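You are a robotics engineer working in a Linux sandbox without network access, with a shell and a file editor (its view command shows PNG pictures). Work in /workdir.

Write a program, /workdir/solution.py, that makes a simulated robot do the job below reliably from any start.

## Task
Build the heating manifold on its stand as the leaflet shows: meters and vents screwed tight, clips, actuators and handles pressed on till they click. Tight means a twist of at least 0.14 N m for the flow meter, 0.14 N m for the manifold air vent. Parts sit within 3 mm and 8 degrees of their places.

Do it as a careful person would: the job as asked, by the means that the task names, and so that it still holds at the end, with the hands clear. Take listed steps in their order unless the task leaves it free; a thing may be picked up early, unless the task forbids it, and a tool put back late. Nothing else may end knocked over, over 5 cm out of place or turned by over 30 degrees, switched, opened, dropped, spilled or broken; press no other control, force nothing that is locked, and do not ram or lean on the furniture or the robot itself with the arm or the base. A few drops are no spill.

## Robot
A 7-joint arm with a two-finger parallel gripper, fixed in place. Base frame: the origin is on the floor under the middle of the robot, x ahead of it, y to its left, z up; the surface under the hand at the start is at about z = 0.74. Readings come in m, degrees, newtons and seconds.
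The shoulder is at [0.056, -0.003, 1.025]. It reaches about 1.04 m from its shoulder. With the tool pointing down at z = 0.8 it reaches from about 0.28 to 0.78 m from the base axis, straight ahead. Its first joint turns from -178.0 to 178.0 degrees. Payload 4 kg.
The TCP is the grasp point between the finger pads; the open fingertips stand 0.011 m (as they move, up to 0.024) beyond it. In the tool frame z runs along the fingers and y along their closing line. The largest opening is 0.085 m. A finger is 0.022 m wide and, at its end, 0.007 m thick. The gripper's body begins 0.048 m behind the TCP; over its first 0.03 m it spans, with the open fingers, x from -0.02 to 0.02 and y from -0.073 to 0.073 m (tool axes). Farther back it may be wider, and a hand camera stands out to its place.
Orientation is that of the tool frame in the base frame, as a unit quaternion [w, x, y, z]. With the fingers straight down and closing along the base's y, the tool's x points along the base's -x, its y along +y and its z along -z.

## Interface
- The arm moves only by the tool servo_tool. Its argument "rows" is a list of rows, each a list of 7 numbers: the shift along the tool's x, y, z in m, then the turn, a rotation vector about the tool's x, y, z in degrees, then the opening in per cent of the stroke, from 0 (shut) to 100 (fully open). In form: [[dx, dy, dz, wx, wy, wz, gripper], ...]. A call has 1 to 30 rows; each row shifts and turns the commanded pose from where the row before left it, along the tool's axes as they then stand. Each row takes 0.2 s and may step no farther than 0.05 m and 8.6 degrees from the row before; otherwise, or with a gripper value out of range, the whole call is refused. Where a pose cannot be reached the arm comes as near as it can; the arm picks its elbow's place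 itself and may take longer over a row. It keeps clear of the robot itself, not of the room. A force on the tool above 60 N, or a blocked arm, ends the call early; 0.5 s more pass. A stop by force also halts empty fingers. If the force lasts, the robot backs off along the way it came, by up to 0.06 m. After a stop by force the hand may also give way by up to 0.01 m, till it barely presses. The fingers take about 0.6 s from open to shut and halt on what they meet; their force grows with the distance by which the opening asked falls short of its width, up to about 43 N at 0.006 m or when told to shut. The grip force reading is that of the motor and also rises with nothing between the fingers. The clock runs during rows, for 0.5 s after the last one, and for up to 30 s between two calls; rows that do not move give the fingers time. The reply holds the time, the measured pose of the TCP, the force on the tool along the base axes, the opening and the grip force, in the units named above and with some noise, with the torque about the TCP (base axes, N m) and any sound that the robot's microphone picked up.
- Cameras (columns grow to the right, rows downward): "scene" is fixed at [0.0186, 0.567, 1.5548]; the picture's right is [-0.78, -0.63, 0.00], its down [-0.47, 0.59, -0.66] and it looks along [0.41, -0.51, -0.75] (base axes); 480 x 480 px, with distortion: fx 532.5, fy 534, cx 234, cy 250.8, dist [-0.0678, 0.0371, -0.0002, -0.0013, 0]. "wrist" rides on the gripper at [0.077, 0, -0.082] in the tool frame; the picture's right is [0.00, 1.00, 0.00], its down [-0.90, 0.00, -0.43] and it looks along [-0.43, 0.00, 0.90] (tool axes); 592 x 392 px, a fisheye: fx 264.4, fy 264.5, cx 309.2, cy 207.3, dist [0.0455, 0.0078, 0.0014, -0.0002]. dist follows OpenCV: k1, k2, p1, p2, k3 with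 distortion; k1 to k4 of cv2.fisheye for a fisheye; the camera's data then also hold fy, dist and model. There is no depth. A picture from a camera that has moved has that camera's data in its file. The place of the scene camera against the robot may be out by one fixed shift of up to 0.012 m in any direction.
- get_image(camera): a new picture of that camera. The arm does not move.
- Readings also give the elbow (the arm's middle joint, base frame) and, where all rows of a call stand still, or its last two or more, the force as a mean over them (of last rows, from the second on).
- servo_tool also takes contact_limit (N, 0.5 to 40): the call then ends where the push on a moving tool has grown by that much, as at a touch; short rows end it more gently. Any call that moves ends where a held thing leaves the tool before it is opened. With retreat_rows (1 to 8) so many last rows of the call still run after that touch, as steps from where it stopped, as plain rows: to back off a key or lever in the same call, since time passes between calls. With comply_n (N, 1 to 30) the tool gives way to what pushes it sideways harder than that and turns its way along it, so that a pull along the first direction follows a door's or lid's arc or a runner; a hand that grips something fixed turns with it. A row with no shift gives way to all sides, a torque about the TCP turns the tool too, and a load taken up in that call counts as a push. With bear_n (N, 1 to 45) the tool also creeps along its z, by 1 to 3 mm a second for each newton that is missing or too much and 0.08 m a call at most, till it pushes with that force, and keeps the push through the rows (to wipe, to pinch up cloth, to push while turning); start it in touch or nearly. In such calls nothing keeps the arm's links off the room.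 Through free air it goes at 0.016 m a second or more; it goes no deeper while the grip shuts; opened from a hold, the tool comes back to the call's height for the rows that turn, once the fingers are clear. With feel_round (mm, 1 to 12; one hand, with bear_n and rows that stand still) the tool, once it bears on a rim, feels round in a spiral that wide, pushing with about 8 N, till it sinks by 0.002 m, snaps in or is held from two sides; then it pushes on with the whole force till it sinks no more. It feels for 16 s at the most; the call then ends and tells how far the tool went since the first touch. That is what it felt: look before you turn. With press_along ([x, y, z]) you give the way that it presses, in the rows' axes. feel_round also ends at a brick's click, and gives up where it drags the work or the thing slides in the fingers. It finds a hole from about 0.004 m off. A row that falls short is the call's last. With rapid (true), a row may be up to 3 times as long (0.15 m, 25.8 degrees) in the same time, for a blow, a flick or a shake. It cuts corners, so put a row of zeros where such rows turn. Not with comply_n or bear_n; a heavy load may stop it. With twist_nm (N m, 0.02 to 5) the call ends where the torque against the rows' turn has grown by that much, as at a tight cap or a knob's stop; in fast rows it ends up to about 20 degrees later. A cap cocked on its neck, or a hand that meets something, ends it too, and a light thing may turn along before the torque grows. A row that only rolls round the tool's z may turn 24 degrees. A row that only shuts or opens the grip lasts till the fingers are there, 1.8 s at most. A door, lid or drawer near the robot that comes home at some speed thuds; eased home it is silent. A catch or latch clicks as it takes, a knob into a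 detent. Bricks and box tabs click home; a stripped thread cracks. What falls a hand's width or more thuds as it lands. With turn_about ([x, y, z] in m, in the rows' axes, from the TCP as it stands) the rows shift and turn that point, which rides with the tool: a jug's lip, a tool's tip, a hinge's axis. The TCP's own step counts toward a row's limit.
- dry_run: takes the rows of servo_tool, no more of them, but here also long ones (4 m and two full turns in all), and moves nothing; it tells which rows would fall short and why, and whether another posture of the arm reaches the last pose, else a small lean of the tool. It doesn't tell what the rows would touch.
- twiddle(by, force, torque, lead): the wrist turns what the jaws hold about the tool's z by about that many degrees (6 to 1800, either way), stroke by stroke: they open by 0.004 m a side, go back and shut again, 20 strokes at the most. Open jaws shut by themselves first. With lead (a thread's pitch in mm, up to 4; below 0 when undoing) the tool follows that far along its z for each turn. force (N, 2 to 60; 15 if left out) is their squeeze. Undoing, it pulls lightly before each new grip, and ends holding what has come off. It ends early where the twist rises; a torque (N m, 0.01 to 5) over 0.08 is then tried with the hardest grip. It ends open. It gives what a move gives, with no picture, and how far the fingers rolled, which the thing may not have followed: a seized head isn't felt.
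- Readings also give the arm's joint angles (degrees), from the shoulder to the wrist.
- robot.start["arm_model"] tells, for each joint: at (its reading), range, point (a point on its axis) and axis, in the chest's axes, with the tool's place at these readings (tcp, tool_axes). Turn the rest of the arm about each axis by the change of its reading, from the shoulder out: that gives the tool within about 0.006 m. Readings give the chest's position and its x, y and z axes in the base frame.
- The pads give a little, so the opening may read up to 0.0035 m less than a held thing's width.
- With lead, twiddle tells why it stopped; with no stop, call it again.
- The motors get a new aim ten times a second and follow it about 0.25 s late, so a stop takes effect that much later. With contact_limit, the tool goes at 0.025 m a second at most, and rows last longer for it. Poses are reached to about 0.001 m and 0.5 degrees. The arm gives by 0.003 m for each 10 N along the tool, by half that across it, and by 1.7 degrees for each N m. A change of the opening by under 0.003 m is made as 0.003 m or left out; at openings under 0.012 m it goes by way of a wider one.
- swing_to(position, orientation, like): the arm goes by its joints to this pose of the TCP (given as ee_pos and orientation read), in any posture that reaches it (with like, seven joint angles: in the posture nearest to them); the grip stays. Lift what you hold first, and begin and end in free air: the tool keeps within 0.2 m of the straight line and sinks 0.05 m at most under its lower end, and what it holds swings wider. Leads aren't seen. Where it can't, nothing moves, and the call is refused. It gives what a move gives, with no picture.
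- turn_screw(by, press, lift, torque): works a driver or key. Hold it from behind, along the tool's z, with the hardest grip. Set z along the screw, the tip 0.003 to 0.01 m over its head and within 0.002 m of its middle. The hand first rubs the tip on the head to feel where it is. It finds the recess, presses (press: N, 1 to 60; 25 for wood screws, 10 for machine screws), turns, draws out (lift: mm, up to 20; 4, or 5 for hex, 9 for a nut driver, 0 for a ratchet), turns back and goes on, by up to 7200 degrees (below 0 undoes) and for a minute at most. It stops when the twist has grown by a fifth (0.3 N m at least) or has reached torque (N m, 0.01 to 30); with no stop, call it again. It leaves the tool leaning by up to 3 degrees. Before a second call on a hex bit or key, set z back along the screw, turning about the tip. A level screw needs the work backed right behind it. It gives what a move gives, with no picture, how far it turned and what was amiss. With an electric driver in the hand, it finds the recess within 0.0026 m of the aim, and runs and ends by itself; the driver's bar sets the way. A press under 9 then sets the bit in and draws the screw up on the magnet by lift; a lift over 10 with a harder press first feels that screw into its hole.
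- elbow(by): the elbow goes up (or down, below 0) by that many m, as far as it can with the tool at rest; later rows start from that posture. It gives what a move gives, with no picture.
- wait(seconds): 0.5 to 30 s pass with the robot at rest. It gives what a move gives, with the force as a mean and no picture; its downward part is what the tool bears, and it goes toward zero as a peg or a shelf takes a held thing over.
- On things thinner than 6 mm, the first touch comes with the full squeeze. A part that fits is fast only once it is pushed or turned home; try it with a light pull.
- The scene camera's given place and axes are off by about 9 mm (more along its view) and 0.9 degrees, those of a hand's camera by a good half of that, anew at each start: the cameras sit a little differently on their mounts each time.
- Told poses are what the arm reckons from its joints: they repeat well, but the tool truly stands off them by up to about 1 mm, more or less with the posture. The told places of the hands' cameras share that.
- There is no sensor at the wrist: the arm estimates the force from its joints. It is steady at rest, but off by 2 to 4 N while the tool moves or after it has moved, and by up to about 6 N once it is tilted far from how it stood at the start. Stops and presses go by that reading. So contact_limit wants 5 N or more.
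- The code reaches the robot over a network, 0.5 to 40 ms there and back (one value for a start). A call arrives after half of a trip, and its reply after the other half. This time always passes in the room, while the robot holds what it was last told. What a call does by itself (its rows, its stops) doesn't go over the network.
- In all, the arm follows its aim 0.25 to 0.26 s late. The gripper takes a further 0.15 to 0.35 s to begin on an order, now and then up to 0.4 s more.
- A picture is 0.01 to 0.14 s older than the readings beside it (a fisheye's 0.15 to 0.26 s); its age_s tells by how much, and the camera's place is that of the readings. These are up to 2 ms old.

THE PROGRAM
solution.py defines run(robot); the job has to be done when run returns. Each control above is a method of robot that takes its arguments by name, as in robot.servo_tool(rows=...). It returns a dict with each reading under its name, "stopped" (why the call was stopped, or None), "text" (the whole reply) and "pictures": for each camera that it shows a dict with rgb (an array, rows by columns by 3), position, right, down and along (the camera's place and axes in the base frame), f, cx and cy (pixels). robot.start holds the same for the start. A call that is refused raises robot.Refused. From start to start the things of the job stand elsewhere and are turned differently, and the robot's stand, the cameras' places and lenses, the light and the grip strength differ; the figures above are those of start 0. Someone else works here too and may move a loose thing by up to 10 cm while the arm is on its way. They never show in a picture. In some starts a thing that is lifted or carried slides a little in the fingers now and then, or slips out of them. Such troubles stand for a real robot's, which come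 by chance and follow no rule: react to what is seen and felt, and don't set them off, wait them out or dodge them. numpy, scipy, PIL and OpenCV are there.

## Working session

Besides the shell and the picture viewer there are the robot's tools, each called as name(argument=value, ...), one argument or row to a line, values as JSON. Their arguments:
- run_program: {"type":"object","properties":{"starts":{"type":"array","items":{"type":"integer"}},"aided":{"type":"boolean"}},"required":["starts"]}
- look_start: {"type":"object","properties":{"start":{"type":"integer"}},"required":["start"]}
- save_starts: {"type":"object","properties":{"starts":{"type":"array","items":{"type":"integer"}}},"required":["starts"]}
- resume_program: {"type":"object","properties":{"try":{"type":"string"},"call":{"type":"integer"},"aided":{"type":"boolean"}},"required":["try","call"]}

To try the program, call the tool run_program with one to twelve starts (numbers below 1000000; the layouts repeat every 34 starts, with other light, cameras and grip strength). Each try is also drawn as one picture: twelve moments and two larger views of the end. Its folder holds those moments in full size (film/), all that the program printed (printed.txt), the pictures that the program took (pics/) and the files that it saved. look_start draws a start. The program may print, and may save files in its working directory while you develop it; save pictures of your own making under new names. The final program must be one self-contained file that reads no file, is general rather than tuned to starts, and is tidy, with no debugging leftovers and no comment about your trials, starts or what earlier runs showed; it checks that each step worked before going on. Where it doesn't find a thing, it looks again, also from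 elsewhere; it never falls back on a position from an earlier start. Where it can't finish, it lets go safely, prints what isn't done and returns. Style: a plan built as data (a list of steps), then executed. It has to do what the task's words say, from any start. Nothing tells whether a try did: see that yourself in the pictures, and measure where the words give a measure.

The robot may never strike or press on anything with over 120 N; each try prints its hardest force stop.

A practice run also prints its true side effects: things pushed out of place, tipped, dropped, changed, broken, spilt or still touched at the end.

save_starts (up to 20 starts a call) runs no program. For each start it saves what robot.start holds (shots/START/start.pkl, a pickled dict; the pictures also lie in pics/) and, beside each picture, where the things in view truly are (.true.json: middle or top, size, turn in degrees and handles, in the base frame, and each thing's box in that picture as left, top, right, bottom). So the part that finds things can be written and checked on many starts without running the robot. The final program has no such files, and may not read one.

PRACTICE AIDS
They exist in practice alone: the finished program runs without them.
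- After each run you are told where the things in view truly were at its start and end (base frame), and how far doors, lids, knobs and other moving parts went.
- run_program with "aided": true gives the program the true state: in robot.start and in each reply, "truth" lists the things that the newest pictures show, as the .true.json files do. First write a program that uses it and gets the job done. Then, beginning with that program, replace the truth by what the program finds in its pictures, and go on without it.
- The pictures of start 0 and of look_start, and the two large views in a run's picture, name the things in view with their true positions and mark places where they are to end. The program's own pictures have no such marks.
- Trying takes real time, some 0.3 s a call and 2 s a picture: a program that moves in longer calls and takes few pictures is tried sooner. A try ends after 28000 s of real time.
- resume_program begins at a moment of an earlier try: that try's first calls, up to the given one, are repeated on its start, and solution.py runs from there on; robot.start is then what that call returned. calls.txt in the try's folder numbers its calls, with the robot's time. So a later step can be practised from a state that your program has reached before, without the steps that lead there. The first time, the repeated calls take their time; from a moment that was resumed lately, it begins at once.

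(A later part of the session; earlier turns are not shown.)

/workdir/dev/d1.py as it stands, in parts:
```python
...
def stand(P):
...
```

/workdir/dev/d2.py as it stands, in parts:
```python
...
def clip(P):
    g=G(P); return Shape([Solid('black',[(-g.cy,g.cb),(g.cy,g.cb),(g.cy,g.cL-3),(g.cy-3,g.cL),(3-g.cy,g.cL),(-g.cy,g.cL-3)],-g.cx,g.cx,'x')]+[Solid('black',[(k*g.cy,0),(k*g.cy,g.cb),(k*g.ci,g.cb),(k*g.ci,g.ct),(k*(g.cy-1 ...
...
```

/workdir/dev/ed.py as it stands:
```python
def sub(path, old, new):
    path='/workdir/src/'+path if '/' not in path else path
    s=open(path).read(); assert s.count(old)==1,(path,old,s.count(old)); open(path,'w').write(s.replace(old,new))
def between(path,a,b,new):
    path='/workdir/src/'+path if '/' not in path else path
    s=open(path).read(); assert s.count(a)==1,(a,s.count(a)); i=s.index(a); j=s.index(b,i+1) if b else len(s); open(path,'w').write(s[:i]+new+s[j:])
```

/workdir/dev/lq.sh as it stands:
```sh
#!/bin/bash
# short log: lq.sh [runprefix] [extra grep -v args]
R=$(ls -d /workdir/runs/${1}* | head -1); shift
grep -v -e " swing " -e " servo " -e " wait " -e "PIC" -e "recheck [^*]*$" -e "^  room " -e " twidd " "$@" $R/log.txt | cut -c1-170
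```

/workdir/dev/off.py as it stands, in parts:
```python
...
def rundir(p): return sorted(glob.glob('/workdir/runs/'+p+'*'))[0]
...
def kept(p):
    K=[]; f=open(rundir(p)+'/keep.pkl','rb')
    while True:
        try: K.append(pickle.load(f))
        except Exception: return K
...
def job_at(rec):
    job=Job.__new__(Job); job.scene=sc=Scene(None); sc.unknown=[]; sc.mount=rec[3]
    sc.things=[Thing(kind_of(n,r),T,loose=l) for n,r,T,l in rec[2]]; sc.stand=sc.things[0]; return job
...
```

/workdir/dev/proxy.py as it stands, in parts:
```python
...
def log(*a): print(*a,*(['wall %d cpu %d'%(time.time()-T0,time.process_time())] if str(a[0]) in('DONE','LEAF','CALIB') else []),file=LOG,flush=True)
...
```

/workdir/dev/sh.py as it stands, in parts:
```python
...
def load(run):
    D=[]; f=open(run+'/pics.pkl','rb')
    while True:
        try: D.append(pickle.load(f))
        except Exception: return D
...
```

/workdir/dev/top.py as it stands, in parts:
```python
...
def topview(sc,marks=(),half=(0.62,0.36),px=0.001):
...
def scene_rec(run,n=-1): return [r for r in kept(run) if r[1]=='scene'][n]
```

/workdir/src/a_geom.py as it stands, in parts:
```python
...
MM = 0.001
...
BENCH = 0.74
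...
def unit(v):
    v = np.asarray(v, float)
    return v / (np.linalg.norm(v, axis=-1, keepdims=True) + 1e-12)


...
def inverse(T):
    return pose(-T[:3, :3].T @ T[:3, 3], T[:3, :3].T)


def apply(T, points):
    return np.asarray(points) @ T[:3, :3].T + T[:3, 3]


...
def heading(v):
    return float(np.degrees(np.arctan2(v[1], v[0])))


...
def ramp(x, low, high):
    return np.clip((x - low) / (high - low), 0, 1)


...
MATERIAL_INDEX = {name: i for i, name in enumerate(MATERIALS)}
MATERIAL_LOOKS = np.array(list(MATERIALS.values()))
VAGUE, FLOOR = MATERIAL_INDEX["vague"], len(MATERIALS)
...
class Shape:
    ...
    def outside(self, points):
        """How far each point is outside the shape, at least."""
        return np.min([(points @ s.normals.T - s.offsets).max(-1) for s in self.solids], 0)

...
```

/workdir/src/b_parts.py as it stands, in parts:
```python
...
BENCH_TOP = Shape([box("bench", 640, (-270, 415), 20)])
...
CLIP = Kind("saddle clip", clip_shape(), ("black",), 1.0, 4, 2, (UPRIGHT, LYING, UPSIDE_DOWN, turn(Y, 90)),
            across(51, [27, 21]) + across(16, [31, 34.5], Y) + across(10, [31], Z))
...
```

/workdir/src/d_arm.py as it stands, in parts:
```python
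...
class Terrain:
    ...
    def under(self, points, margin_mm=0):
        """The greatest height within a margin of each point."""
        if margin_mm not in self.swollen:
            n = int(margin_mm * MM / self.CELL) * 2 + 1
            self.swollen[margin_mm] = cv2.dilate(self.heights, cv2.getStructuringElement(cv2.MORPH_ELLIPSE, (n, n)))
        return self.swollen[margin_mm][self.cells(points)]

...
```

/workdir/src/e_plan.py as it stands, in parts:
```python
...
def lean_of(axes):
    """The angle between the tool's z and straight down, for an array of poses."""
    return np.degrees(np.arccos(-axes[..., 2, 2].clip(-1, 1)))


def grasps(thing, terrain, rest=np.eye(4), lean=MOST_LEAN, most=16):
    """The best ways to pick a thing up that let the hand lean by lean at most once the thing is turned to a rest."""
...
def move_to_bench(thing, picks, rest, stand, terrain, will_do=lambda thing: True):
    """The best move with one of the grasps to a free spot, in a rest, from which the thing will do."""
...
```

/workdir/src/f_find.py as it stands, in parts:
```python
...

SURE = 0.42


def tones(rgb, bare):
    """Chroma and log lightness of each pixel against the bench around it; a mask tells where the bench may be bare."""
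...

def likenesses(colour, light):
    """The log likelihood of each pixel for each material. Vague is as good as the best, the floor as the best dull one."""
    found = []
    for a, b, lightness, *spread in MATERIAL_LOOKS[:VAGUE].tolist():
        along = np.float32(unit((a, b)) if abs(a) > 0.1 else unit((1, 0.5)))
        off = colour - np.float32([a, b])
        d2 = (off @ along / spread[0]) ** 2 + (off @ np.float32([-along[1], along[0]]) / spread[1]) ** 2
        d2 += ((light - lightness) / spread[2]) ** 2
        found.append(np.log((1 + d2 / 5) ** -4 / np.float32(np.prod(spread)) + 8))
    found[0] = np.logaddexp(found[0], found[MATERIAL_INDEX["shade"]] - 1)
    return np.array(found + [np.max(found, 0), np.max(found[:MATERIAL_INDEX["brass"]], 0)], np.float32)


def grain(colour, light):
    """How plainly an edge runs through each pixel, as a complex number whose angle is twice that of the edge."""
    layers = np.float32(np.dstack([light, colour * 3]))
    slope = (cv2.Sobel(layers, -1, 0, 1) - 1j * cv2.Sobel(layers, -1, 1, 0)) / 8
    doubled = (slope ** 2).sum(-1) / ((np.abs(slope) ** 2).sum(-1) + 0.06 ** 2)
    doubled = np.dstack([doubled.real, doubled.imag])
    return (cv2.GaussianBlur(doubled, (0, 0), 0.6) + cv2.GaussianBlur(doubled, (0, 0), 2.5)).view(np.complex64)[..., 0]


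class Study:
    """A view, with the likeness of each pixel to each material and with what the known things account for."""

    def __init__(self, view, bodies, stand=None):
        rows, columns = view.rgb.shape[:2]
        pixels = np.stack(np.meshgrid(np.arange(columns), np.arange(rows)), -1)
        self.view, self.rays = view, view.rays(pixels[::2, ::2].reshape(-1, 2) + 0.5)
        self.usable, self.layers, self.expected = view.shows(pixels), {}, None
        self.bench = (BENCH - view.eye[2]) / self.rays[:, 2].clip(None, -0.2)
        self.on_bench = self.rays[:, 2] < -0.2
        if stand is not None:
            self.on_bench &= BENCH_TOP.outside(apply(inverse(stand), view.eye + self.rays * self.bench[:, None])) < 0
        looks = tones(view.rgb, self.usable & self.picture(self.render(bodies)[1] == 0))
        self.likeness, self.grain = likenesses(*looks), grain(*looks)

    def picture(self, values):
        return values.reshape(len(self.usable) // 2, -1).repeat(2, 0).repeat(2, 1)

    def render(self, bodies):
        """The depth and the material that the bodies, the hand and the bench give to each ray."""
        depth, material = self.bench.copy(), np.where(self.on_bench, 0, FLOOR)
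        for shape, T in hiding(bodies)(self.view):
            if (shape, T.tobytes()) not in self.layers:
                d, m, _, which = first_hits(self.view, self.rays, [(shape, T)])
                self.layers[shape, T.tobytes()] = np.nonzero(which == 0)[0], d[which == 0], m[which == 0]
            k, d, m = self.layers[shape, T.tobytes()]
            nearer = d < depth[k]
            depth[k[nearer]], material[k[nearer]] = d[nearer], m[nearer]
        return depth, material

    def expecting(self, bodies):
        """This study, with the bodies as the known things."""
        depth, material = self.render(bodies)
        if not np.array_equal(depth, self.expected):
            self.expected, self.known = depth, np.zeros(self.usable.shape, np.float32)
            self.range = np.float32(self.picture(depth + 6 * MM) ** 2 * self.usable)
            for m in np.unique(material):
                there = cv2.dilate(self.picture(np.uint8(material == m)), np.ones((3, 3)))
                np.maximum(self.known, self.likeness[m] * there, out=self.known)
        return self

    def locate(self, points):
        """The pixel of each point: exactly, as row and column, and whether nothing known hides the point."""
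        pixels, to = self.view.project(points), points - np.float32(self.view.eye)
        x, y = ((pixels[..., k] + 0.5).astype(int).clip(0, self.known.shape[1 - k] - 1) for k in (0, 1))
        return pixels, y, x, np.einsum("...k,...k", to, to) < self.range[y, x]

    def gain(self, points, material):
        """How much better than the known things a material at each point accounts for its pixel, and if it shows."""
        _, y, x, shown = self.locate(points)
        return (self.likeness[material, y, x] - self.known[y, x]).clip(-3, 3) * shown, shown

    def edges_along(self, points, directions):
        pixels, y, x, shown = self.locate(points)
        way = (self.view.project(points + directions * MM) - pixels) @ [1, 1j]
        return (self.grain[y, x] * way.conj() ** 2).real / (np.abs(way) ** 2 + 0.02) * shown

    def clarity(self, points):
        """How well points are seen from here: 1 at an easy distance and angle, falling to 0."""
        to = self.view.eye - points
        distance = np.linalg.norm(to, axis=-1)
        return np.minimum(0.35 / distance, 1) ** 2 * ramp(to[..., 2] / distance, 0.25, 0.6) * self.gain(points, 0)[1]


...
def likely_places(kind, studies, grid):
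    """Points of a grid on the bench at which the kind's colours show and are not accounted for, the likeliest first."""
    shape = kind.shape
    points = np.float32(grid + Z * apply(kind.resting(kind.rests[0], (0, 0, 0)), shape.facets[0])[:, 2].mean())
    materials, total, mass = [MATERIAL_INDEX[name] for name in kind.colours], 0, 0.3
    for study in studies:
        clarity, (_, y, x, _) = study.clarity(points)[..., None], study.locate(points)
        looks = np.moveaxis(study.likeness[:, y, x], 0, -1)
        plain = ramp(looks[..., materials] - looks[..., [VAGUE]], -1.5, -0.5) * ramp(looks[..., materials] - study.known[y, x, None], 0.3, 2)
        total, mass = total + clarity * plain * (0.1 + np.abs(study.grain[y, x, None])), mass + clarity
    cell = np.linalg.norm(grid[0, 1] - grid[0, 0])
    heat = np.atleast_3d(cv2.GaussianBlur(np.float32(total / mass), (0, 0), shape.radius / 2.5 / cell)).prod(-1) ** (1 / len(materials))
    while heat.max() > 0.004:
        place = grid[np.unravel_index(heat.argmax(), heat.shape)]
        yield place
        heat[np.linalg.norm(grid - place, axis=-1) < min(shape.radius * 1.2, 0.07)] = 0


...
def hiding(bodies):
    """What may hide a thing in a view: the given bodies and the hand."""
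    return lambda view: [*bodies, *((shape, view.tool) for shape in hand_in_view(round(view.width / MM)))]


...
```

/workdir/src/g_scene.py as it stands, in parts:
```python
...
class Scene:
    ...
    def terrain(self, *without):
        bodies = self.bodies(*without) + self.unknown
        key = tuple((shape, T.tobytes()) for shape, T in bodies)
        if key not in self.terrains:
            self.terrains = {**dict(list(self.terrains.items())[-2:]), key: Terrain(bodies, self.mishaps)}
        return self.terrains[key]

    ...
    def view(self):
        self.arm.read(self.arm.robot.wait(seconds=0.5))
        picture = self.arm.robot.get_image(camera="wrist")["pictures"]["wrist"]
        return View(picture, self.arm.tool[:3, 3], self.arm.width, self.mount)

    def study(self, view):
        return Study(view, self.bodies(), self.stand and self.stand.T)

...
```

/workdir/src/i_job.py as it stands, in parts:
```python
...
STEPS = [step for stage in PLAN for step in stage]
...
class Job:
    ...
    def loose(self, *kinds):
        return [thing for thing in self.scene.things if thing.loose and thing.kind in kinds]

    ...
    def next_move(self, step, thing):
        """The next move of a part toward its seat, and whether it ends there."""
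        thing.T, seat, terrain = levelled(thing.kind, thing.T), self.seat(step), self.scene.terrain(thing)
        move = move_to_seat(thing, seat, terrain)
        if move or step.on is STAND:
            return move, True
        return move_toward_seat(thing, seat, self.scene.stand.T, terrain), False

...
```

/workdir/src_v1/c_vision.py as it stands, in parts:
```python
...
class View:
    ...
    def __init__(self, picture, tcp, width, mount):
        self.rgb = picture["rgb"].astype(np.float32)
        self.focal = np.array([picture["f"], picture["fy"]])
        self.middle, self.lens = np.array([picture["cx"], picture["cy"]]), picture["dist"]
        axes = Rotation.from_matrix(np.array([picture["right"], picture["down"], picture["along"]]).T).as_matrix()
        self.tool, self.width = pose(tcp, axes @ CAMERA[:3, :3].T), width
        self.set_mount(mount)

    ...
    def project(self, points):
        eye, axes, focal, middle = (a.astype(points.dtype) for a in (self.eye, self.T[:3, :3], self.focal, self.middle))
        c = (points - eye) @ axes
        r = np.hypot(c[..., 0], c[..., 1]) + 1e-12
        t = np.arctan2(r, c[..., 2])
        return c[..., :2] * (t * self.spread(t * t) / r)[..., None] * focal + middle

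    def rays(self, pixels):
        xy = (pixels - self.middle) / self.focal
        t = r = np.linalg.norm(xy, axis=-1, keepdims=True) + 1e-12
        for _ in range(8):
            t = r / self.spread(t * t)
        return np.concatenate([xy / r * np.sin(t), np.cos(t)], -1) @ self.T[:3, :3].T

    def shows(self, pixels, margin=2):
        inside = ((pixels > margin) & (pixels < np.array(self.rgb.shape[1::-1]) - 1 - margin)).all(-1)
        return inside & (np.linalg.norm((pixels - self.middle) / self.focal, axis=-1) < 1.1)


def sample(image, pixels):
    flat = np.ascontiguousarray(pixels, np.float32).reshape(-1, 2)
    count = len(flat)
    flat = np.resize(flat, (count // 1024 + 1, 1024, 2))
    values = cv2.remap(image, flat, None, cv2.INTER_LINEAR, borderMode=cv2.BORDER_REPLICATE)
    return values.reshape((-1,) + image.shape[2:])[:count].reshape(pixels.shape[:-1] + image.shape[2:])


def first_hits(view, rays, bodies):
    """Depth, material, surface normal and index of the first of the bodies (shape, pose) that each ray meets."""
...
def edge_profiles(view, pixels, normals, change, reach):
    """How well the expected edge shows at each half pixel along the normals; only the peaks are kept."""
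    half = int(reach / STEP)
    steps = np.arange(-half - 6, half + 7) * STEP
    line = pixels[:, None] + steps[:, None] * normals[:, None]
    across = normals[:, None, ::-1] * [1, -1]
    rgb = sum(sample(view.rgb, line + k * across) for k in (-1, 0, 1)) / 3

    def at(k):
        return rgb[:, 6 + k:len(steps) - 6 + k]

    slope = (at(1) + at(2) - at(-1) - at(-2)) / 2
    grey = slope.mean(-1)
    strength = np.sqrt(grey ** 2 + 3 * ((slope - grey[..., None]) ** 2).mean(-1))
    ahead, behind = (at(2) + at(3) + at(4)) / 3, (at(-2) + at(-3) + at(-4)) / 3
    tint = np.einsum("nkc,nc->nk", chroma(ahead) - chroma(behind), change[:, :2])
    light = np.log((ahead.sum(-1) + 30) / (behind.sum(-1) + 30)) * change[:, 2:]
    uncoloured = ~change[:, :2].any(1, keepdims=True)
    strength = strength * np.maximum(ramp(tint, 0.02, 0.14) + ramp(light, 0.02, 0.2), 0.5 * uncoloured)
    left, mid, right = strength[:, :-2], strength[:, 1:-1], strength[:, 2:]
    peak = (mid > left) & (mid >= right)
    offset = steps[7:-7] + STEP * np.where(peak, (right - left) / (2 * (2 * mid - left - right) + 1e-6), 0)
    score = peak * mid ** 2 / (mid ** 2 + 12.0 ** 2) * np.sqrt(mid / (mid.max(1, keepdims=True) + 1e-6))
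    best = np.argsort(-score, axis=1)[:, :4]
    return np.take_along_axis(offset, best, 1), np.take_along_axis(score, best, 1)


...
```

```bash
cd /workdir && cat > dev/t1.py <<'E'
from dev.top import *
ims=[]
for run in ('031_start9','031_start6'):
    K=kept(run); rec=scene_rec(run); j=job_at(rec); sc=j.scene; j.done={}
    R=[r for r in K if r[1]=='recheck' and r[6] and r[0]>rec[0] and r[2]=='saddle clip']
    for r in R[:4]: print(r[0],np.round(apply(r[3],CLIP.shape.centre)/MM),r[3][2,:3],round(heading(r[3][:3,0])),r[4])
    ims.append(topview(sc))
    for t in j.loose(CLIP):
        print(np.round(t.centre/MM),t.T[2,:3],heading(t.T[:3,0]))
        te=sc.terrain(t)
        for rest in CLIP.rests:
            g=grasps(t,te,rest); print('  rest',rest[2,:3],len(g),[(round(x.cost,1),int(x.width*1000),int(lean_of(t.T@x.G))) for x in g[:5]], move_to_bench(t,g,rest,sc.stand.T,te) is not None)
        print(j.next_move(STEPS[5],t))
cv2.imwrite('tmp/m.png',np.vstack(ims)[...,::-1])
E
./py -m dev.t1 2>&1 | cut -c1-200
```

```text
76 [ 604. -293.  748.] [-0.  1.  0.] -132 0.7580617302959833
83 [ 604. -293.  748.] [0. 1. 0.] -131 0.5741926142476428
85 [ 604. -293.  748.] [-0.  1.  0.] -133 0.5259302690349261
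87 [ 604. -293.  748.] [0. 1. 0.] -132 0.6257855827610438
[ 604. -293.  748.] [-0.  1.  0.] -131.8669677989831
  rest [0. 0. 1.] 0 [] False
  rest [0. 1. 0.] 0 [] False
  rest [ 0.  0. -1.] 0 [] False
  rest [-1.  0.  0.] 0 [] False
(None, False)
[ 604. -293.  748.] [-0.  1.  0.] -131.79191007751433
  rest [0. 0. 1.] 0 [] False
  rest [0. 1. 0.] 0 [] False
  rest [ 0.  0. -1.] 0 [] False
  rest [-1.  0.  0.] 0 [] False
(None, False)
75 [ 731. -368.  748.] [-0.  1.  0.] -128 1.643259109322436
77 [ 718. -346.  748.] [0. 1. 0.] -130 0.0
79 [ 733. -367.  748.] [-0.  1.  0.] -128 1.6270130071902884
81 [ 721. -345.  748.] [-0.  1.  0.] -133 0.0
[ 732. -368.  748.] [-0.  1.  0.] -127.83238944100252
  rest [0. 0. 1.] 0 [] False
  rest [0. 1. 0.] 0 [] False
  rest [ 0.  0. -1.] 0 [] False
  rest [-1.  0.  0.] 0 [] False
(None, False)
```

View /workdir/tmp/m.png

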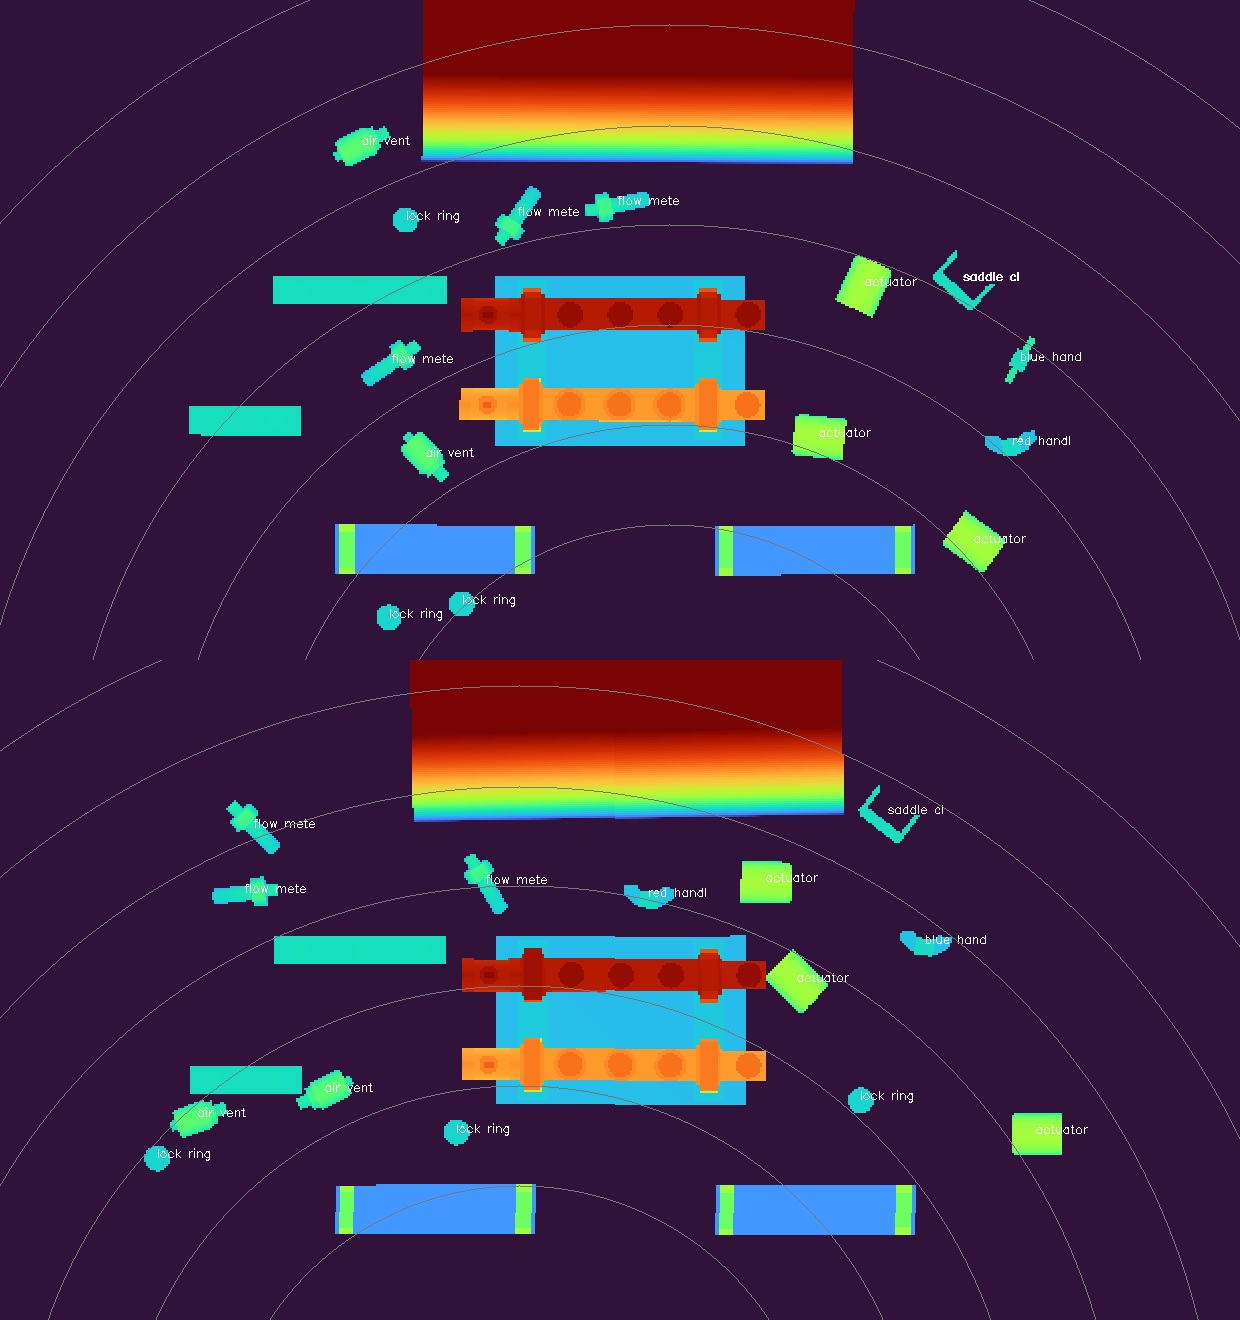

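```bash
cd /workdir && dev/lq.sh 031_start7 -e "inhand.*[0-9]$" | awk '/DONE return bar|DONE flow bar/{exit} {print}' | grep -v "FIND [ahcl]" | head -40; echo ......; dev/lq.sh 031_start7 | awk '/DONE blue handle/{p=1} p{print}' | head -50
```

```text
STAND [0.53]
CALIB 0.57 [ 1.7 -2.3 -9.5] [525.2  50.4 739.9] -89.89 wall 60 cpu 3
LEAF [(0.64, array([ 52., 206.]))] wall 750 cpu 49
  FIND return bar 1 [(0.76, 336, -138, 784)]
  FIND flow bar 1 [(1.36, 450, 80, 786)]
  FIND flow meter 3 [(1.25, 453, 186, 754), (1.18, 643, 362, 751), (1.15, 630, -56, 754), (0.0, 457, 443, 767)]
  FIND blue handle 1 [(0.87, 613, -411, 748)]
  FIND red handle 1 [(1.12, 592, -250, 748), (0.21, 565, 427, 749)]
  FIND saddle clip 4 [(1.95, 496, 560, 748), (1.76, 623, -172, 748), (1.71, 425, -216, 748), (1.58, 462, 270, 748), (0.11, 358, -42, 756)]
  recheck flow meter * 1.24 2.0 [0.1 0.3 0. ]
ASIDE flow meter [453. 186. 754.] [ 513. -294.  755.]
  hover flow meter 1.7 1.07 [ 0.3 -1.2  0. ] 0.1
  set flow meter True [ 0.8  0.  -0.5] [-0.7  0.8  0.1] 
  recheck lock ring * 1.12 1.95 [-0.5 -0.3  0. ]
ASIDE lock ring [539. 189. 747.] [ 406. -390.  740.]
  hover lock ring 1.11 1.09 [ 0.4 -1.   0. ] 0.0
  set lock ring True [-0.1 -0.2  0.2] [-0.3  1.   2. ] 
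  recheck return bar * 0.65 2.0 [-0.4  0.1 -0.8]
SETBACK no return bar can be picked up
  recheck return bar * 2.31 1.92 [-0.3 -0.1 -0.1]
SETBACK no return bar can be picked up
  recheck return bar * 2.22 2.0 [ 0.3  0.1 -0.1]
SETBACK no return bar can be picked up
  recheck return bar * 2.1 1.93 [-0.1 -0.1  0.3]
SETBACK no return bar can be picked up
  recheck return bar * 2.31 1.99 [ 0.1 -0.1 -0.2]
SETBACK no return bar can be picked up
  recheck return bar * 2.35 1.94 [ 0.2 -0.1  0. ]
SETBACK no return bar can be picked up
  recheck flow bar * 0.95 1.76 [ 0.1  0.3 -0.4]
MOVE flow bar True cost 1.0 lean 0 0 w 0.032 [450.  80. 786.] [570.  50. 862.]
  hover flow bar 1.53 0.5 [-1.1 -0.4  0. ] 0.0
  refit stand 0.77 [ 0.5 -0.3 -0. ] -0.02
  set flow bar True [-0.1  0.5 -0.7] [-2.8 -0.1 -4.2] 
......
DONE blue handle 6 resume 812 wall 1971 cpu 165
  recheck red handle * 1.39 2.16 [-0.6  0.6  0. ]
MOVE red handle False cost 3.1 lean 44 45 w 0.05 [ 592. -251.  748.] [ 525. -230.  740.]
  hover red handle 1.1 1.04 [0.2 0.2 0. ] 0.2
SETBACK the held thing left the tool; the commanded pose is now the measured one
  FIND red handle 1 [(1.16, 554, -306, 748)]
  searched red handle [[356.0, 29.0, 8.0, 90]]
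  recheck red handle * 1.38 2.26 [-0.4  0.1  0. ]
MOVE red handle False cost 1.1 lean 0 0 w 0.0184 [ 554. -306.  748.] [ 520. -221.  747.]
  hover red handle 1.24 1.07 [ 0.5 -0.   0. ] 0.1
  inhand red handle 131 0.61
  set red handle True [0.2 0.1 0.3] [-0.8  1.6 -0.4] heard: snap
MOVE red handle False cost 9.9 lean 39 50 w 0.05 [ 525. -230.  747.] [365. 530. 740.]
  hover red handle 0.0 1.08 [0.1 0.1 0. ] 0.5
SETBACK the red handle is not where it was
  recheck red handle * 0.0 2.23 [-0.3  0.6  0.2]
  FIND red handle 1 [(0.61, 733, -237, 749), (0.05, 611, -234, 752)]
  FIND red handle 1 [(0.28, 673, -200, 752), (0.15, 628, -210, 754)]
  FIND red handle 1 [(0.0, 610, -103, 748), (0.0, 589, -49, 879)]
  seated? red handle 0.0
  FIND red handle 1 [(0.0, 477, 183, 764), (0.0, 536, -119, 753)]
  FIND red handle 1 [(0.0, 617, 170, 757), (0.0, 540, 122, 889)]
  FIND red handle 1 [(0.0, 495, 230, 752), (0.0, 549, -114, 751)]
  FIND red handle 1 [(0.03, 655, 242, 755), (0.01, 505, 307, 751)]
  FIND red handle 1 [(0.25, 279, 546, 753), (0.08, 704, -91, 752)]
  FIND red handle 1 [(0.08, 704, -91, 752), (0.0, 662, 182, 751)]
  searched red handle []
SETBACK no red handle is found
  seated? red handle 0.0
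  FIND red handle 1 [(0.04, 487, 100, 763), (0.0, 530, 212, 753)]
  FIND red handle 1 [(0.0, 535, -41, 893), (0.0, 524, 217, 751)]
  FIND red handle 1 [(0.0, 463, 12, 845), (0.0, 499, 68, 767)]
  FIND red handle 1 [(0.02, 657, 240, 752), (0.0, 508, 305, 753)]
  FIND red handle 1 [(0.48, 348, -489, 750), (0.38, 362, -565, 751)]
  FIND red handle 1 [(0.07, 346, -487, 751), (0.07, 557, -22, 857)]
  searched red handle []
SETBACK no red handle is found
  seated? red handle 0.0
  FIND red handle 1 [(0.18, 558, -110, 756), (0.18, 523, -223, 749)]
  FIND red handle 1 [(0.0, 484, -145, 755), (0.0, 427, -181, 751)]
  FIND red handle 1 [(0.19, 558, -110, 755), (0.0, 552, 84, 901)]
  FIND red handle 1 [(0.0, 559, -111, 753), (0.0, 552, 84, 901)]
  FIND red handle 1 [(0.23, 554, -112, 754), (0.0, 541, 87, 884)]
  FIND red handle 1 [(0.08, 555, -111, 754), (0.0, 553, 85, 887)]
  FIND red handle 1 [(0.0, 553, 85, 887), (0.0, 513, 77, 761)]
  FIND red handle 1 [(0.02, 660, 233, 752), (0.01, 506, 305, 751)]
  FIND red handle 1 [(0.47, 278, 544, 749), (0.08, 703, -94, 752)]
  FIND red handle 1 [(0.25, 208, 548, 752), (0.08, 703, -94, 752)]
  FIND red handle 1 [(0.08, 703, -94, 752), (0.0, 669, -332, 748)]
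  searched red handle []
```

```bash
cd /workdir && grep -n "DONE blue handle" runs/031_start7/log.txt; awk '/DONE blue handle/{p=1} p{print}' runs/031_start7/log.txt | awk '/searched red/{p=1} p{print}' | sed -n 8,48p | cut -c1-200; cat > dev/tr.py <<'E'
from dev.off import *
# tr.py RUN name from to : truth of named things per picture
D=load(rundir(sys.argv[1])); last=None
for i,d in enumerate(D):
    if int(sys.argv[3])<=i<=int(sys.argv[4]):
        t=[(np.int32(np.round(np.array(x.get('middle',x.get('top')))*1000)).tolist(),x.get('turn'),x.get('tilt')) for x in (d['truth'] or []) if sys.argv[2] in x['name']] if not isinstance(d['truth'],dict) else d['truth']
        if t!=last and t: print(i,d['tag'],np.round(d['p']*1000),t); last=t
E
./py -c "
from dev.off import *
D=load(rundir('031_start7')); print(str(D[120]['truth'])[:600])"
```

```text
896:DONE blue handle 6 resume 812 wall 1971 cpu 165
  recheck red handle * 1.38 2.26 [-0.4  0.1  0. ]
MOVE red handle False cost 1.1 lean 0 0 w 0.0184 [ 554. -306.  748.] [ 520. -221.  747.]
849 swing swing<travel<reach_round 1541.4 [ 500.5 -315.5  824.8] F [-1.7, 0.1, 1.5] q [-45, 48, 1, 78, -20, 62, -24] w 0.0 34.4
850 swing swing<travel<reach_round 1547.6 [ 553.5 -304.6  816.1] F [-1.9, 0.3, -0.1] q [-30, 49, 3, 74, -3, 56, -130] w 0.0 34.9
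851 servo order<hold<jaws 1549.1 [ 553.5 -304.5  816. ] F [-1.8, 0.2, -0.1] w 0.0309 0.0
853 PIC 135 view<reach_round<pick
  hover red handle 1.24 1.07 [ 0.5 -0.   0. ] 0.1
854 servo order<move<settle 1552.3 [ 553.8 -304.7  796.2] F [-0.7, 0.9, 0.7] w 0.0309 0.2
855 servo order<move<lower 1555.4 [ 553.5 -304.3  766.3] F [-2.8, 2.3, 0.7] w 0.0309 0.1
856 servo order<hold<reach_round 1556.6 [ 553.6 -304.4  766.7] F [-2.9, 2.3, 0.7] w 0.0309 0.0
857 servo order<hold<jaws 1558.1 [ 553.6 -304.4  766.6] F [-2.8, 2.4, 0.7] w 0.0165 46.3
858 servo order<hold<pick 1559.2 [ 553.6 -304.4  766.6] F [-2.7, 2.3, 0.8] w 0.0165 46.9
860 PIC 136 view<pick<shift_thing
861 servo order<move<pick 1562.5 [ 554.1 -304.3  781.8] F [-0.1, 1.7, 0.4] w 0.0165 47.2
862 servo order<move<rise 1564.0 [ 554.3 -304.8  822.1] F [-1.1, 0.4, 0.6] w 0.0165 47.0
863 swing swing<travel<carry 1565.6 [ 524.9 -228.9  802.4] F [0.1, 0.7, 0.8] q [-25, 44, 1, 90, -1, 46, -123] w 0.0165 47.2
865 PIC 137 view<look_at_load<carry
  inhand red handle 131 0.61
866 servo order<move<settle 1568.5 [ 524.8 -228.8  786.6] F [-1.8, 0.2, -0.3] w 0.0165 47.1
867 servo order<move<lower 1571.2 [ 524.9 -228.5  766.8] F [-1.0, 1.6, 0.0] w 0.0165 46.6 stopped in row 10: TOUCH
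868 servo order<hold<lower_to 1572.5 [ 524.9 -228.6  766.8] F [-0.8, 1.6, -0.4] w 0.0165 46.8
  set red handle True [0.2 0.1 0.3] [-0.8  1.6 -0.4] heard: snap
869 servo order<hold<jaws 1574.1 [ 524.9 -228.6  766.7] F [-1.1, 2.3, 0.5] w 0.0273 0.1
870 servo order<hold<let_go 1575.2 [ 524.9 -228.6  766.7] F [-1.1, 2.4, 0.5] w 0.0273 0.0
871 servo order<move<rise 1577.1 [ 524.5 -228.2  826.8] F [-1.4, 0.6, -0.5] w 0.0273 0.0
MOVE red handle False cost 9.9 lean 39 50 w 0.05 [ 525. -230.  747.] [365. 530. 740.]
872 swing swing<travel<reach_round 1583.3 [ 531.2 -239.4  814.5] F [-0.5, 1.8, 3.2] q [-36, 74, 0, 34, -16, 110, -25] w 0.0273 0.0
873 servo order<hold<jaws 1585.2 [ 531.2 -239.5  814.5] F [-0.5, 1.9, 3.2] w 0.0624 0.1
875 PIC 138 view<reach_round<pick
  hover red handle 0.0 1.08 [0.1 0.1 0. ] 0.5
SETBACK the red handle is not where it was
876 servo order<move<rise 1589.2 [ 531.1 -240.1  864.5] F [0.4, 4.1, 1.0] w 0.0624 0.0
877 servo order<hold<jaws 1591.4 [ 531.1 -240.   864.9] F [1.1, 3.8, 0.5] w 0.0159 46.8
878 swing swing<travel<look_at 1598.3 [ 589.9 -209.4  833.8] F [-0.5, 1.3, 1.8] q [-17, 60, 3, 50, 3, 87, -131] w 0.0159 46.6
880 PIC 139 view<look_at<look_round
881 swing swing<travel<look_at 1603.6 [ 532.4 -230.   857.2] F [-1.9, 1.3, -2.0] q [-31, 32, 0, 104, -20, 29, -132] w 0.0159 47.3
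883 PIC 140 view<look_at<look_round
  recheck cradle  3.27 0.84 [ 0.8 -0.7 -0. ]
  recheck flow meter  1.93 2.0 [ 0.3  0.  -0. ]
  recheck actuator  1.23 2.05 [-0.1  0.2  0. ]
  recheck red handle * 0.0 2.23 [-0.3  0.6  0.2]
[{'name': 'flow bar', 'centre': [0.571, 0.057, 0.857], 'size': [0.305, 0.04, 0.073], 'yaw': -90.0, 'tilt': 0, 'foot_top_z': [0.821, 0.894]}, {'name': 'return bar', 'centre': [0.481, 0.056, 0.802], 'size': [0.305, 0.04, 0.073], 'yaw': -90.0, 'tilt': 0, 'foot_top_z': [0.766, 0.839]}, {'name': 'red lock ring', 'centre': [0.57, 0.426, 0.747], 'size': [0.025, 0.025, 0.014], 'yaw': 56.0, 'tilt': 0, 'foot_top_z': [0.74, 0.754]}, {'name': 'red lock ring', 'centre': [0.407, -0.389, 0.747], 'size': [0.025, 0.025, 0.014], 'yaw': -128.0, 'tilt': 0, 'foot_top_z': [0.74, 0.754]}, {'name': 'red lock ring', '
```

```bash
cd /workdir && dev/lq.sh 031_start21 -e "inhand.*[0-9]$" -e "FIND.*\[(0\.[01]" | awk '/DONE saddle clip 5/{p=1} /DONE red handle/{exit} p{print}' | head -90; cat > dev/tr.py <<'E'
from dev.off import *
# tr.py RUN name from to : truth of named things per picture
D=load(rundir(sys.argv[1])); last=None
for i,d in enumerate(D):
    if int(sys.argv[3])<=i<=int(sys.argv[4]):
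        t=[(np.int32(np.round(np.array(x['centre'])*1000)).tolist(),x.get('yaw'),x.get('tilt')) for x in (d['truth'] or []) if sys.argv[2] in x['name']]
        if t!=last and t: print(i,d['tag'],np.round(d['p']*1000),t); last=t
E
./py -m dev.tr 031_start21 "blue butt" 0 1000 | head -20
```

```text
DONE saddle clip 5 resume 578 wall 1682 cpu 174
  recheck blue handle * 1.29 2.18 [-0.1  0.4  0. ]
MOVE blue handle False cost 1.3 lean 0 0 w 0.0184 [478.  52. 748.] [623.  29. 747.]
  hover blue handle 0.97 1.07 [-0.7 -0.2  0. ] 0.1
  grip blue handle 0.23 0.4 -0.9
  set blue handle True [ 0.1 -0.1  0.1] [0.7 2.7 1.5] heard: snap
MOVE blue handle False cost 7.4 lean 39 50 w 0.05 [618.  38. 747.] [ 53. 661. 740.]
  hover blue handle 0.0 1.08 [-0.9 -3.8  0. ] 0.7
SETBACK the blue handle is not where it was
  recheck blue handle * 0.0 2.26 [-3.  -1.   0.1]
  FIND blue handle 1 [(0.22, 551, -71, 752), (0.18, 577, -21, 753)]
REFUSED swing_to swing<travel<look_at it found no way there; nothing moved [63.0, 45.5, -0.2, 59.3, 17.7, 81.3, 53.1] [0.4016, 0.4711, 0.9448] {'position': [0.425, 0.428,
  seated? blue handle 0.0
  FIND blue handle 1 [(0.3, 260, 303, 788), (0.08, 482, 552, 750)]
  FIND actuator 1 [(0.26, 347, 192, 760), (0.0, 409, 503, 779)]
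  FIND blue handle 1 [(0.25, -36, 661, 749), (0.12, -107, 689, 749)]
  FIND actuator 1 [(0.49, 348, 192, 760), (0.0, 409, 503, 779)]
  FIND flow meter 1 [(0.2, 242, 277, 751), (0.04, 212, 420, 761)]
  FIND actuator 1 [(0.7, 348, 192, 760), (0.0, 409, 503, 779)]
  FIND flow meter 1 [(0.52, 242, 277, 751), (0.0, 303, 671, 763)]
  searched blue handle []
SETBACK no blue handle is found
REFUSED swing_to swing<travel<look_at it found no way there; nothing moved [62.8, 45.5, -0.1, 59.3, 17.2, 81.4, 53.6] [0.4012, 0.4708, 0.9447] {'position': [0.425, 0.428,
  seated? blue handle 0.0
  FIND blue handle 1 [(0.3, 261, 306, 790), (0.05, 490, 558, 752)]
  FIND actuator 1 [(0.27, 347, 192, 760), (0.0, 408, 503, 779)]
  FIND blue handle 1 [(0.34, -33, 662, 752), (0.06, 324, 376, 753)]
  FIND actuator 1 [(0.36, 347, 192, 760), (0.0, 408, 503, 779)]
  FIND actuator 1 [(0.61, 348, 192, 760), (0.0, 406, 505, 779)]
  FIND flow meter 1 [(0.29, 242, 277, 751), (0.16, 196, 423, 765)]
  searched blue handle []
SETBACK no blue handle is found
REFUSED swing_to swing<travel<look_at it found no way there; nothing moved [62.7, 45.4, -0.6, 59.6, 17.9, 81.2, 53.0] [0.401, 0.4704, 0.9446] {'position': [0.457, 0.396, 
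REFUSED swing_to swing<travel<look_at it found no way there; nothing moved [12.7, 56.9, -2.3, 47.4, -28.4, 95.1, -12.0] [0.5704, 0.2827, 0.9265] {'position': [0.529, 0.31
  seated? blue handle 0.0
  FIND flow meter 1 [(0.2, 246, 399, 758), (0.14, 211, 434, 759)]
  FIND flow meter 1 [(0.22, 242, 277, 751), (0.02, 193, 431, 758)]
  FIND blue handle 1 [(0.31, 260, 304, 790), (0.29, 220, 245, 753)]
  FIND holder 1 [(0.45, 170, 629, 748), (0.0, 417, 499, 748)]
  FIND flow meter 1 [(0.52, 242, 277, 751), (0.0, 318, 676, 772)]
  FIND flow meter 1 [(0.83, 242, 277, 751), (0.0, 187, 410, 754)]
  searched blue handle []
SETBACK no blue handle is found
  seated? blue handle 0.0
  FIND blue handle 1 [(0.24, 185, 369, 753), (0.23, 466, 539, 764)]
  FIND blue handle 1 [(0.23, 466, 539, 764), (0.05, 488, 556, 748)]
REFUSED swing_to swing<swing<travel it found no way there; nothing moved [63.1, 42.1, -2.3, 55.4, 0.6, 83.2, -9.9] [0.3117, 0.5332, 0.9867] {'position': [0.51, 0.547, 0.9
  FIND blue handle 1 [(0.45, 512, 618, 749), (0.05, 240, 432, 751)]
  searched blue handle [[-126.0, 175.0, 9.0, 87]]
  recheck blue handle * 0.0 2.29 [ 0.   1.6 -0. ]
  seated? blue handle 0.0
  FIND blue handle 1 [(0.24, 184, 371, 751), (0.19, 233, 403, 760)]
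REFUSED swing_to swing<travel<look_at it found no way there; nothing moved [87.0, 28.3, -1.5, 110.9, 27.9, 43.7, 130.6] [0.1683, 0.4043, 0.8632] {'position': [0.226, 0.36
REFUSED swing_to swing<travel<look_at it found no way there; nothing moved [65.9, 12.2, 0.7, 84.8, 0.0, 83.3, -15.8] [0.2257, 0.3639, 1.0889] {'position': [0.516, 0.55, 0
  FIND blue handle 1 [(0.45, 518, 616, 748), (0.04, 243, 432, 751)]
  searched blue handle [[-120.0, 178.0, 8.0, 88]]
REFUSED swing_to swing<swing<travel it found no way there; nothing moved [48.9, 66.8, 0.1, 30.3, -12.7, 69.5, -135.9] [0.5178, 0.6236, 0.8575] {'position': [0.528, 0.608,
REFUSED swing_to swing<swing<travel it found no way there; nothing moved [49.8, 62.3, -2.2, 36.8, -3.0, 65.1, -5.3] [0.5284, 0.6073, 0.8736] {'position': [0.535, 0.593, 0
  recheck blue handle * 0.0 2.26 [-0.1  3.2 -0.7]
  FIND blue handle 1 []
  seated? blue handle 0.0
  FIND blue handle 1 [(0.25, 186, 371, 752), (0.17, 239, 399, 760)]
  FIND blue handle 1 [(0.44, 516, 621, 749), (0.05, 243, 431, 752)]
  searched blue handle [[-125.0, 180.0, 9.0, 86]]
REFUSED swing_to swing<travel<look_at it found no way there; nothing moved [48.9, 67.3, -2.4, 29.2, -9.8, 69.8, -137.4] [0.5159, 0.6278, 0.8581] {'position': [0.514, 0.61
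REFUSED swing_to swing<travel<look_at it found no way there; nothing moved [53.4, 67.3, -2.7, 25.8, 4.2, 75.6, -24.7] [0.5143, 0.6121, 0.8669] {'position': [0.518, 0.601,
  recheck blue handle * 0.0 2.27 [ 0.6 -0.5  0.1]
  seated? blue handle 0.0
  FIND blue handle 1 [(0.36, 257, 303, 789), (0.05, 439, 518, 765)]
  FIND actuator 1 [(0.26, 347, 192, 760), (0.0, 396, 484, 881)]
  FIND blue handle 1 [(0.34, -32, 661, 752), (0.25, -113, 687, 750)]
  FIND actuator 1 [(0.34, 347, 192, 760), (0.0, 396, 484, 881)]
  FIND flow meter 1 [(0.39, 242, 277, 751), (0.08, 209, 398, 757)]
  FIND actuator 1 [(0.6, 348, 192, 760), (0.0, 396, 484, 881)]
  FIND flow meter 1 [(0.36, 242, 277, 751), (0.0, 305, 670, 767)]
  searched blue handle []
SETBACK no blue handle is found
  seated? blue handle 0.0
  FIND flow meter 1 [(0.32, 242, 277, 751), (0.0, 218, 392, 763)]
  FIND flow meter 1 [(0.41, 242, 277, 751), (0.0, 218, 401, 760)]
  FIND blue handle 1 [(0.27, 240, 399, 758), (0.22, 487, 553, 748)]
  FIND flow meter 1 [(0.38, 242, 277, 751), (0.04, 207, 398, 756)]
  FIND flow meter 1 [(0.7, 242, 277, 751), (0.05, 209, 417, 756)]
  FIND blue handle 1 [(0.34, 438, 450, 764), (0.01, 217, 407, 756)]
  searched blue handle [[-59.0, 3.0, 24.0, 21]]
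  recheck blue handle * 0.0 1.61 [-0.2 -2.4 -1.6]
  FIND blue handle 1 [(0.43, 339, 621, 769), (0.26, 319, 523, 749)]
  FIND blue handle 1 [(0.2, 263, 627, 751), (0.17, 216, 625, 749)]
REFUSED swing_to swing<travel<look_at it found no way there; nothing moved [75.4, 55.5, 0.8, 50.4, 30.0, 93.4, 11.8] [0.354, 0.4994, 0.9261] {'position': [0.542, 0.329, 0
  seated? blue handle 0.0
```

```bash
cd /workdir && cp -r src src_v2 && cat dev/ed.py && cat > tmp/e.py <<'E'
from dev.ed import *
sub('c_vision','self.rgb = picture["rgb"].astype(np.float32)','self.rgb = picture["rgb"]')
sub('c_vision','''    rgb = sum(sample(view.rgb, line + k * across) for k in (-1, 0, 1)) / 3
''','''    rgb = sample(np.float32(view.rgb), np.array([line - across, line, line + across])).mean(0)
''')
sub('c_vision','''        return np.concatenate([xy / r * np.sin(t), np.cos(t)], -1) @ self.T[:3, :3].T
''','''        return np.concatenate([xy / r * np.sin(t), np.cos(t)], -1) @ self.T[:3, :3].T
''')
between('f_find','def likenesses(','def grain(','''def likenesses(colour, light):
    """Each pixel's number in a palette, and the log likelihood of each entry of the palette for each material.

    Vague is as good as the best material, the floor nearly as good as the best dull one."""
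    steps = np.array([0.003, 0.003, 0.05])
    cells = np.round(np.dstack([colour, light]) / steps).reshape(-1, 3)
    _, first, numbers = np.unique(cells @ (1e6, 1e3, 1), return_index=True, return_inverse=True)
    palette, found = cells[first] * steps, []
    for a, b, lightness, *spread in MATERIAL_LOOKS[:VAGUE]:
        along, off = unit((a, b)) if abs(a) > 0.1 else unit((1, 0.5)), palette - (a, b, lightness)
        d2 = ((np.c_[off[:, :2] @ along, off[:, :2] @ (-along[1], along[0]), off[:, 2]] / spread) ** 2).sum(1)
        found.append(np.log((1 + d2 / 5) ** -4 / np.prod(spread) + 8))
    found[0] = np.logaddexp(found[0], found[MATERIAL_INDEX["shade"]] - 1)
    found += [np.max(found, 0), np.max(found[:MATERIAL_INDEX["brass"]], 0) - FLOORPEN]
    return numbers.reshape(light.shape).astype(np.min_scalar_type(len(palette))), np.float32(found)


''')
sub('f_find','SURE = 0.42\n','SURE = 0.42\nFLOORPEN = 0\n')
sub('f_find','''    return (cv2.GaussianBlur(doubled, (0, 0), 0.6) + cv2.GaussianBlur(doubled, (0, 0), 2.5)).view(np.complex64)[..., 0]
''','''    return np.int8(60 * (cv2.GaussianBlur(doubled, (0, 0), 0.6) + cv2.GaussianBlur(doubled, (0, 0), 2.5)))
''')
between('f_find','class Study:','    def edges_along','''class Study:
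    """A view, with the likeness of each pixel to each material and with what the known things account for."""

    def __init__(self, view, bodies, stand=None):
        rows, columns = view.rgb.shape[:2]
        pixels = np.stack(np.meshgrid(np.arange(0.5, columns, 2), np.arange(0.5, rows, 2)), -1).reshape(-1, 2)
        self.view, self.rays, self.usable = view, np.float32(view.rays(pixels)), view.shows(pixels)
        self.layers, self.range = {}, None
        self.bench = np.float32(BENCH - view.eye[2]) / self.rays[:, 2].clip(None, -0.2)
        self.on_bench = self.rays[:, 2] < -0.2
        if stand is not None:
            self.on_bench &= BENCH_TOP.outside(apply(inverse(stand), view.eye + self.rays * self.bench[:, None])) < 0
        looks = tones(np.float32(view.rgb), self.picture(self.usable & (self.render(bodies)[1] == 0)))
        (self.entry, self.likeness), self.grain = likenesses(*looks), grain(*looks)

    def picture(self, values):
        """A picture of full size from one value per ray."""
        return values.reshape(len(self.view.rgb) // 2, -1).repeat(2, 0).repeat(2, 1)

    def render(self, bodies):
        """The depth and the material that the bodies, the hand and the bench give to each ray."""
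        depth, material = self.bench.copy(), np.where(self.on_bench, 0, FLOOR)
        for shape, T in hiding(bodies)(self.view):
            if (shape, T.tobytes()) not in self.layers:
                d, m, _, which = first_hits(self.view, self.rays, [(shape, T)])
                k = np.nonzero(which == 0)[0]
                self.layers[shape, T.tobytes()] = np.int32(k), np.float32(d[k]), np.uint8(m[k])
            k, d, m = self.layers[shape, T.tobytes()]
            nearer = d < depth[k]
            depth[k[nearer]], material[k[nearer]] = d[nearer], m[nearer]
        return depth, material

    def expecting(self, bodies):
        """This study, with the bodies as the known things."""
        depth, material = self.render(bodies)
        reach = ((depth + 6 * MM) ** 2 * self.usable).reshape(len(self.entry) // 2, -1)
        if not np.array_equal(reach, self.range):
            self.range, self.known = reach, np.zeros(self.entry.shape, np.uint8)
            best = np.zeros(self.entry.shape, np.float32)
            for m in np.unique(material):
                there = cv2.dilate(self.picture(np.uint8(material == m)), np.ones((3, 3)))
                likeness = self.likeness[m][self.entry] * there
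                self.known[likeness > best], best = m, np.maximum(best, likeness)
        return self

    def locate(self, points):
        """The pixel of each point: exactly, as row and column, and whether nothing known hides the point."""
        pixels, to = self.view.project(points), points - np.float32(self.view.eye)
        x, y = ((pixels[..., k] + 0.5).astype(int).clip(0, self.known.shape[1 - k] - 1) for k in (0, 1))
        return pixels, y, x, np.einsum("...k,...k", to, to) < self.range[y // 2, x // 2]

    def gain(self, points, material):
        """How much better than the known things a material at each point accounts for its pixel, and if it shows."""
        _, y, x, shown = self.locate(points)
        entry = self.entry[y, x]
        return (self.likeness[material, entry] - self.likeness[self.known[y, x], entry]).clip(-3, 3) * shown, shown

    def grain_at(self, y, x):
        return (self.grain[y, x] / np.float32(60)).view(np.complex64)[..., 0]

''')
sub('f_find','(self.grain[y, x] * way','(self.grain_at(y, x) * way')
sub('f_find','''        looks = np.moveaxis(study.likeness[:, y, x], 0, -1)
        plain = ramp(looks[..., materials] - looks[..., [VAGUE]], -1.5, -0.5) * ramp(looks[..., materials] - study.known[y, x, None], 0.3, 2)
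        total, mass = total + clarity * plain * (0.1 + np.abs(study.grain[y, x, None])), mass + clarity
''','''        own, best, known = (study.likeness[m, study.entry[y, x, None]] for m in (materials, VAGUE, study.known[y, x, None]))
        plain = ramp(own - best, -1.5, -0.5) * ramp(own - known, 0.3, 2)
        total, mass = total + clarity * plain * (0.1 + np.abs(study.grain_at(y, x))[..., None]), mass + clarity
''')
sub('d_arm','''            self.swollen[margin_mm] = cv2.dilate(self.heights, cv2.getStructuringElement(cv2.MORPH_ELLIPSE, (n, n)))
        return self.swollen[margin_mm][self.cells(points)]''','''            tenths = np.int16(self.heights / (0.1 * MM) + 0.5)
            self.swollen[margin_mm] = cv2.dilate(tenths, cv2.getStructuringElement(cv2.MORPH_ELLIPSE, (n, n)))
        return self.swollen[margin_mm][self.cells(points)] * np.float32(0.1 * MM)''')
E
./py tmp/e.py && ./py -m dev.mem | cut -c1-150 | head -22
```

```text
def sub(path, old, new):
    path='/workdir/src/'+path if '/' not in path else path
    s=open(path).read(); assert s.count(old)==1,(path,old,s.count(old)); open(path,'w').write(s.replace(old,new))
def between(path,a,b,new):
    path='/workdir/src/'+path if '/' not in path else path
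    s=open(path).read(); assert s.count(a)==1,(a,s.count(a)); i=s.index(a); j=s.index(b,i+1) if b else len(s); open(path,'w').write(s[:i]+new+s[j:])Traceback (most recent call last):
  File "/workdir/tmp/e.py", line 2, in <module>
    sub('c_vision','self.rgb = picture["rgb"].astype(np.float32)','self.rgb = picture["rgb"]')
    ~~~^^^^^^^^^^^^^^^^^^^^^^^^^^^^^^^^^^^^^^^^^^^^^^^^^^^^^^^^^^^^^^^^^^^^^^^^^^^^^^^^^^^^^^^
  File "/workdir/dev/ed.py", line 3, in sub
    s=open(path).read(); assert s.count(old)==1,(path,old,s.count(old)); open(path,'w').write(s.replace(old,new))
      ~~~~^^^^^^
FileNotFoundError: [Errno 2] No such file or directory: '/workdir/src/c_vision'
```

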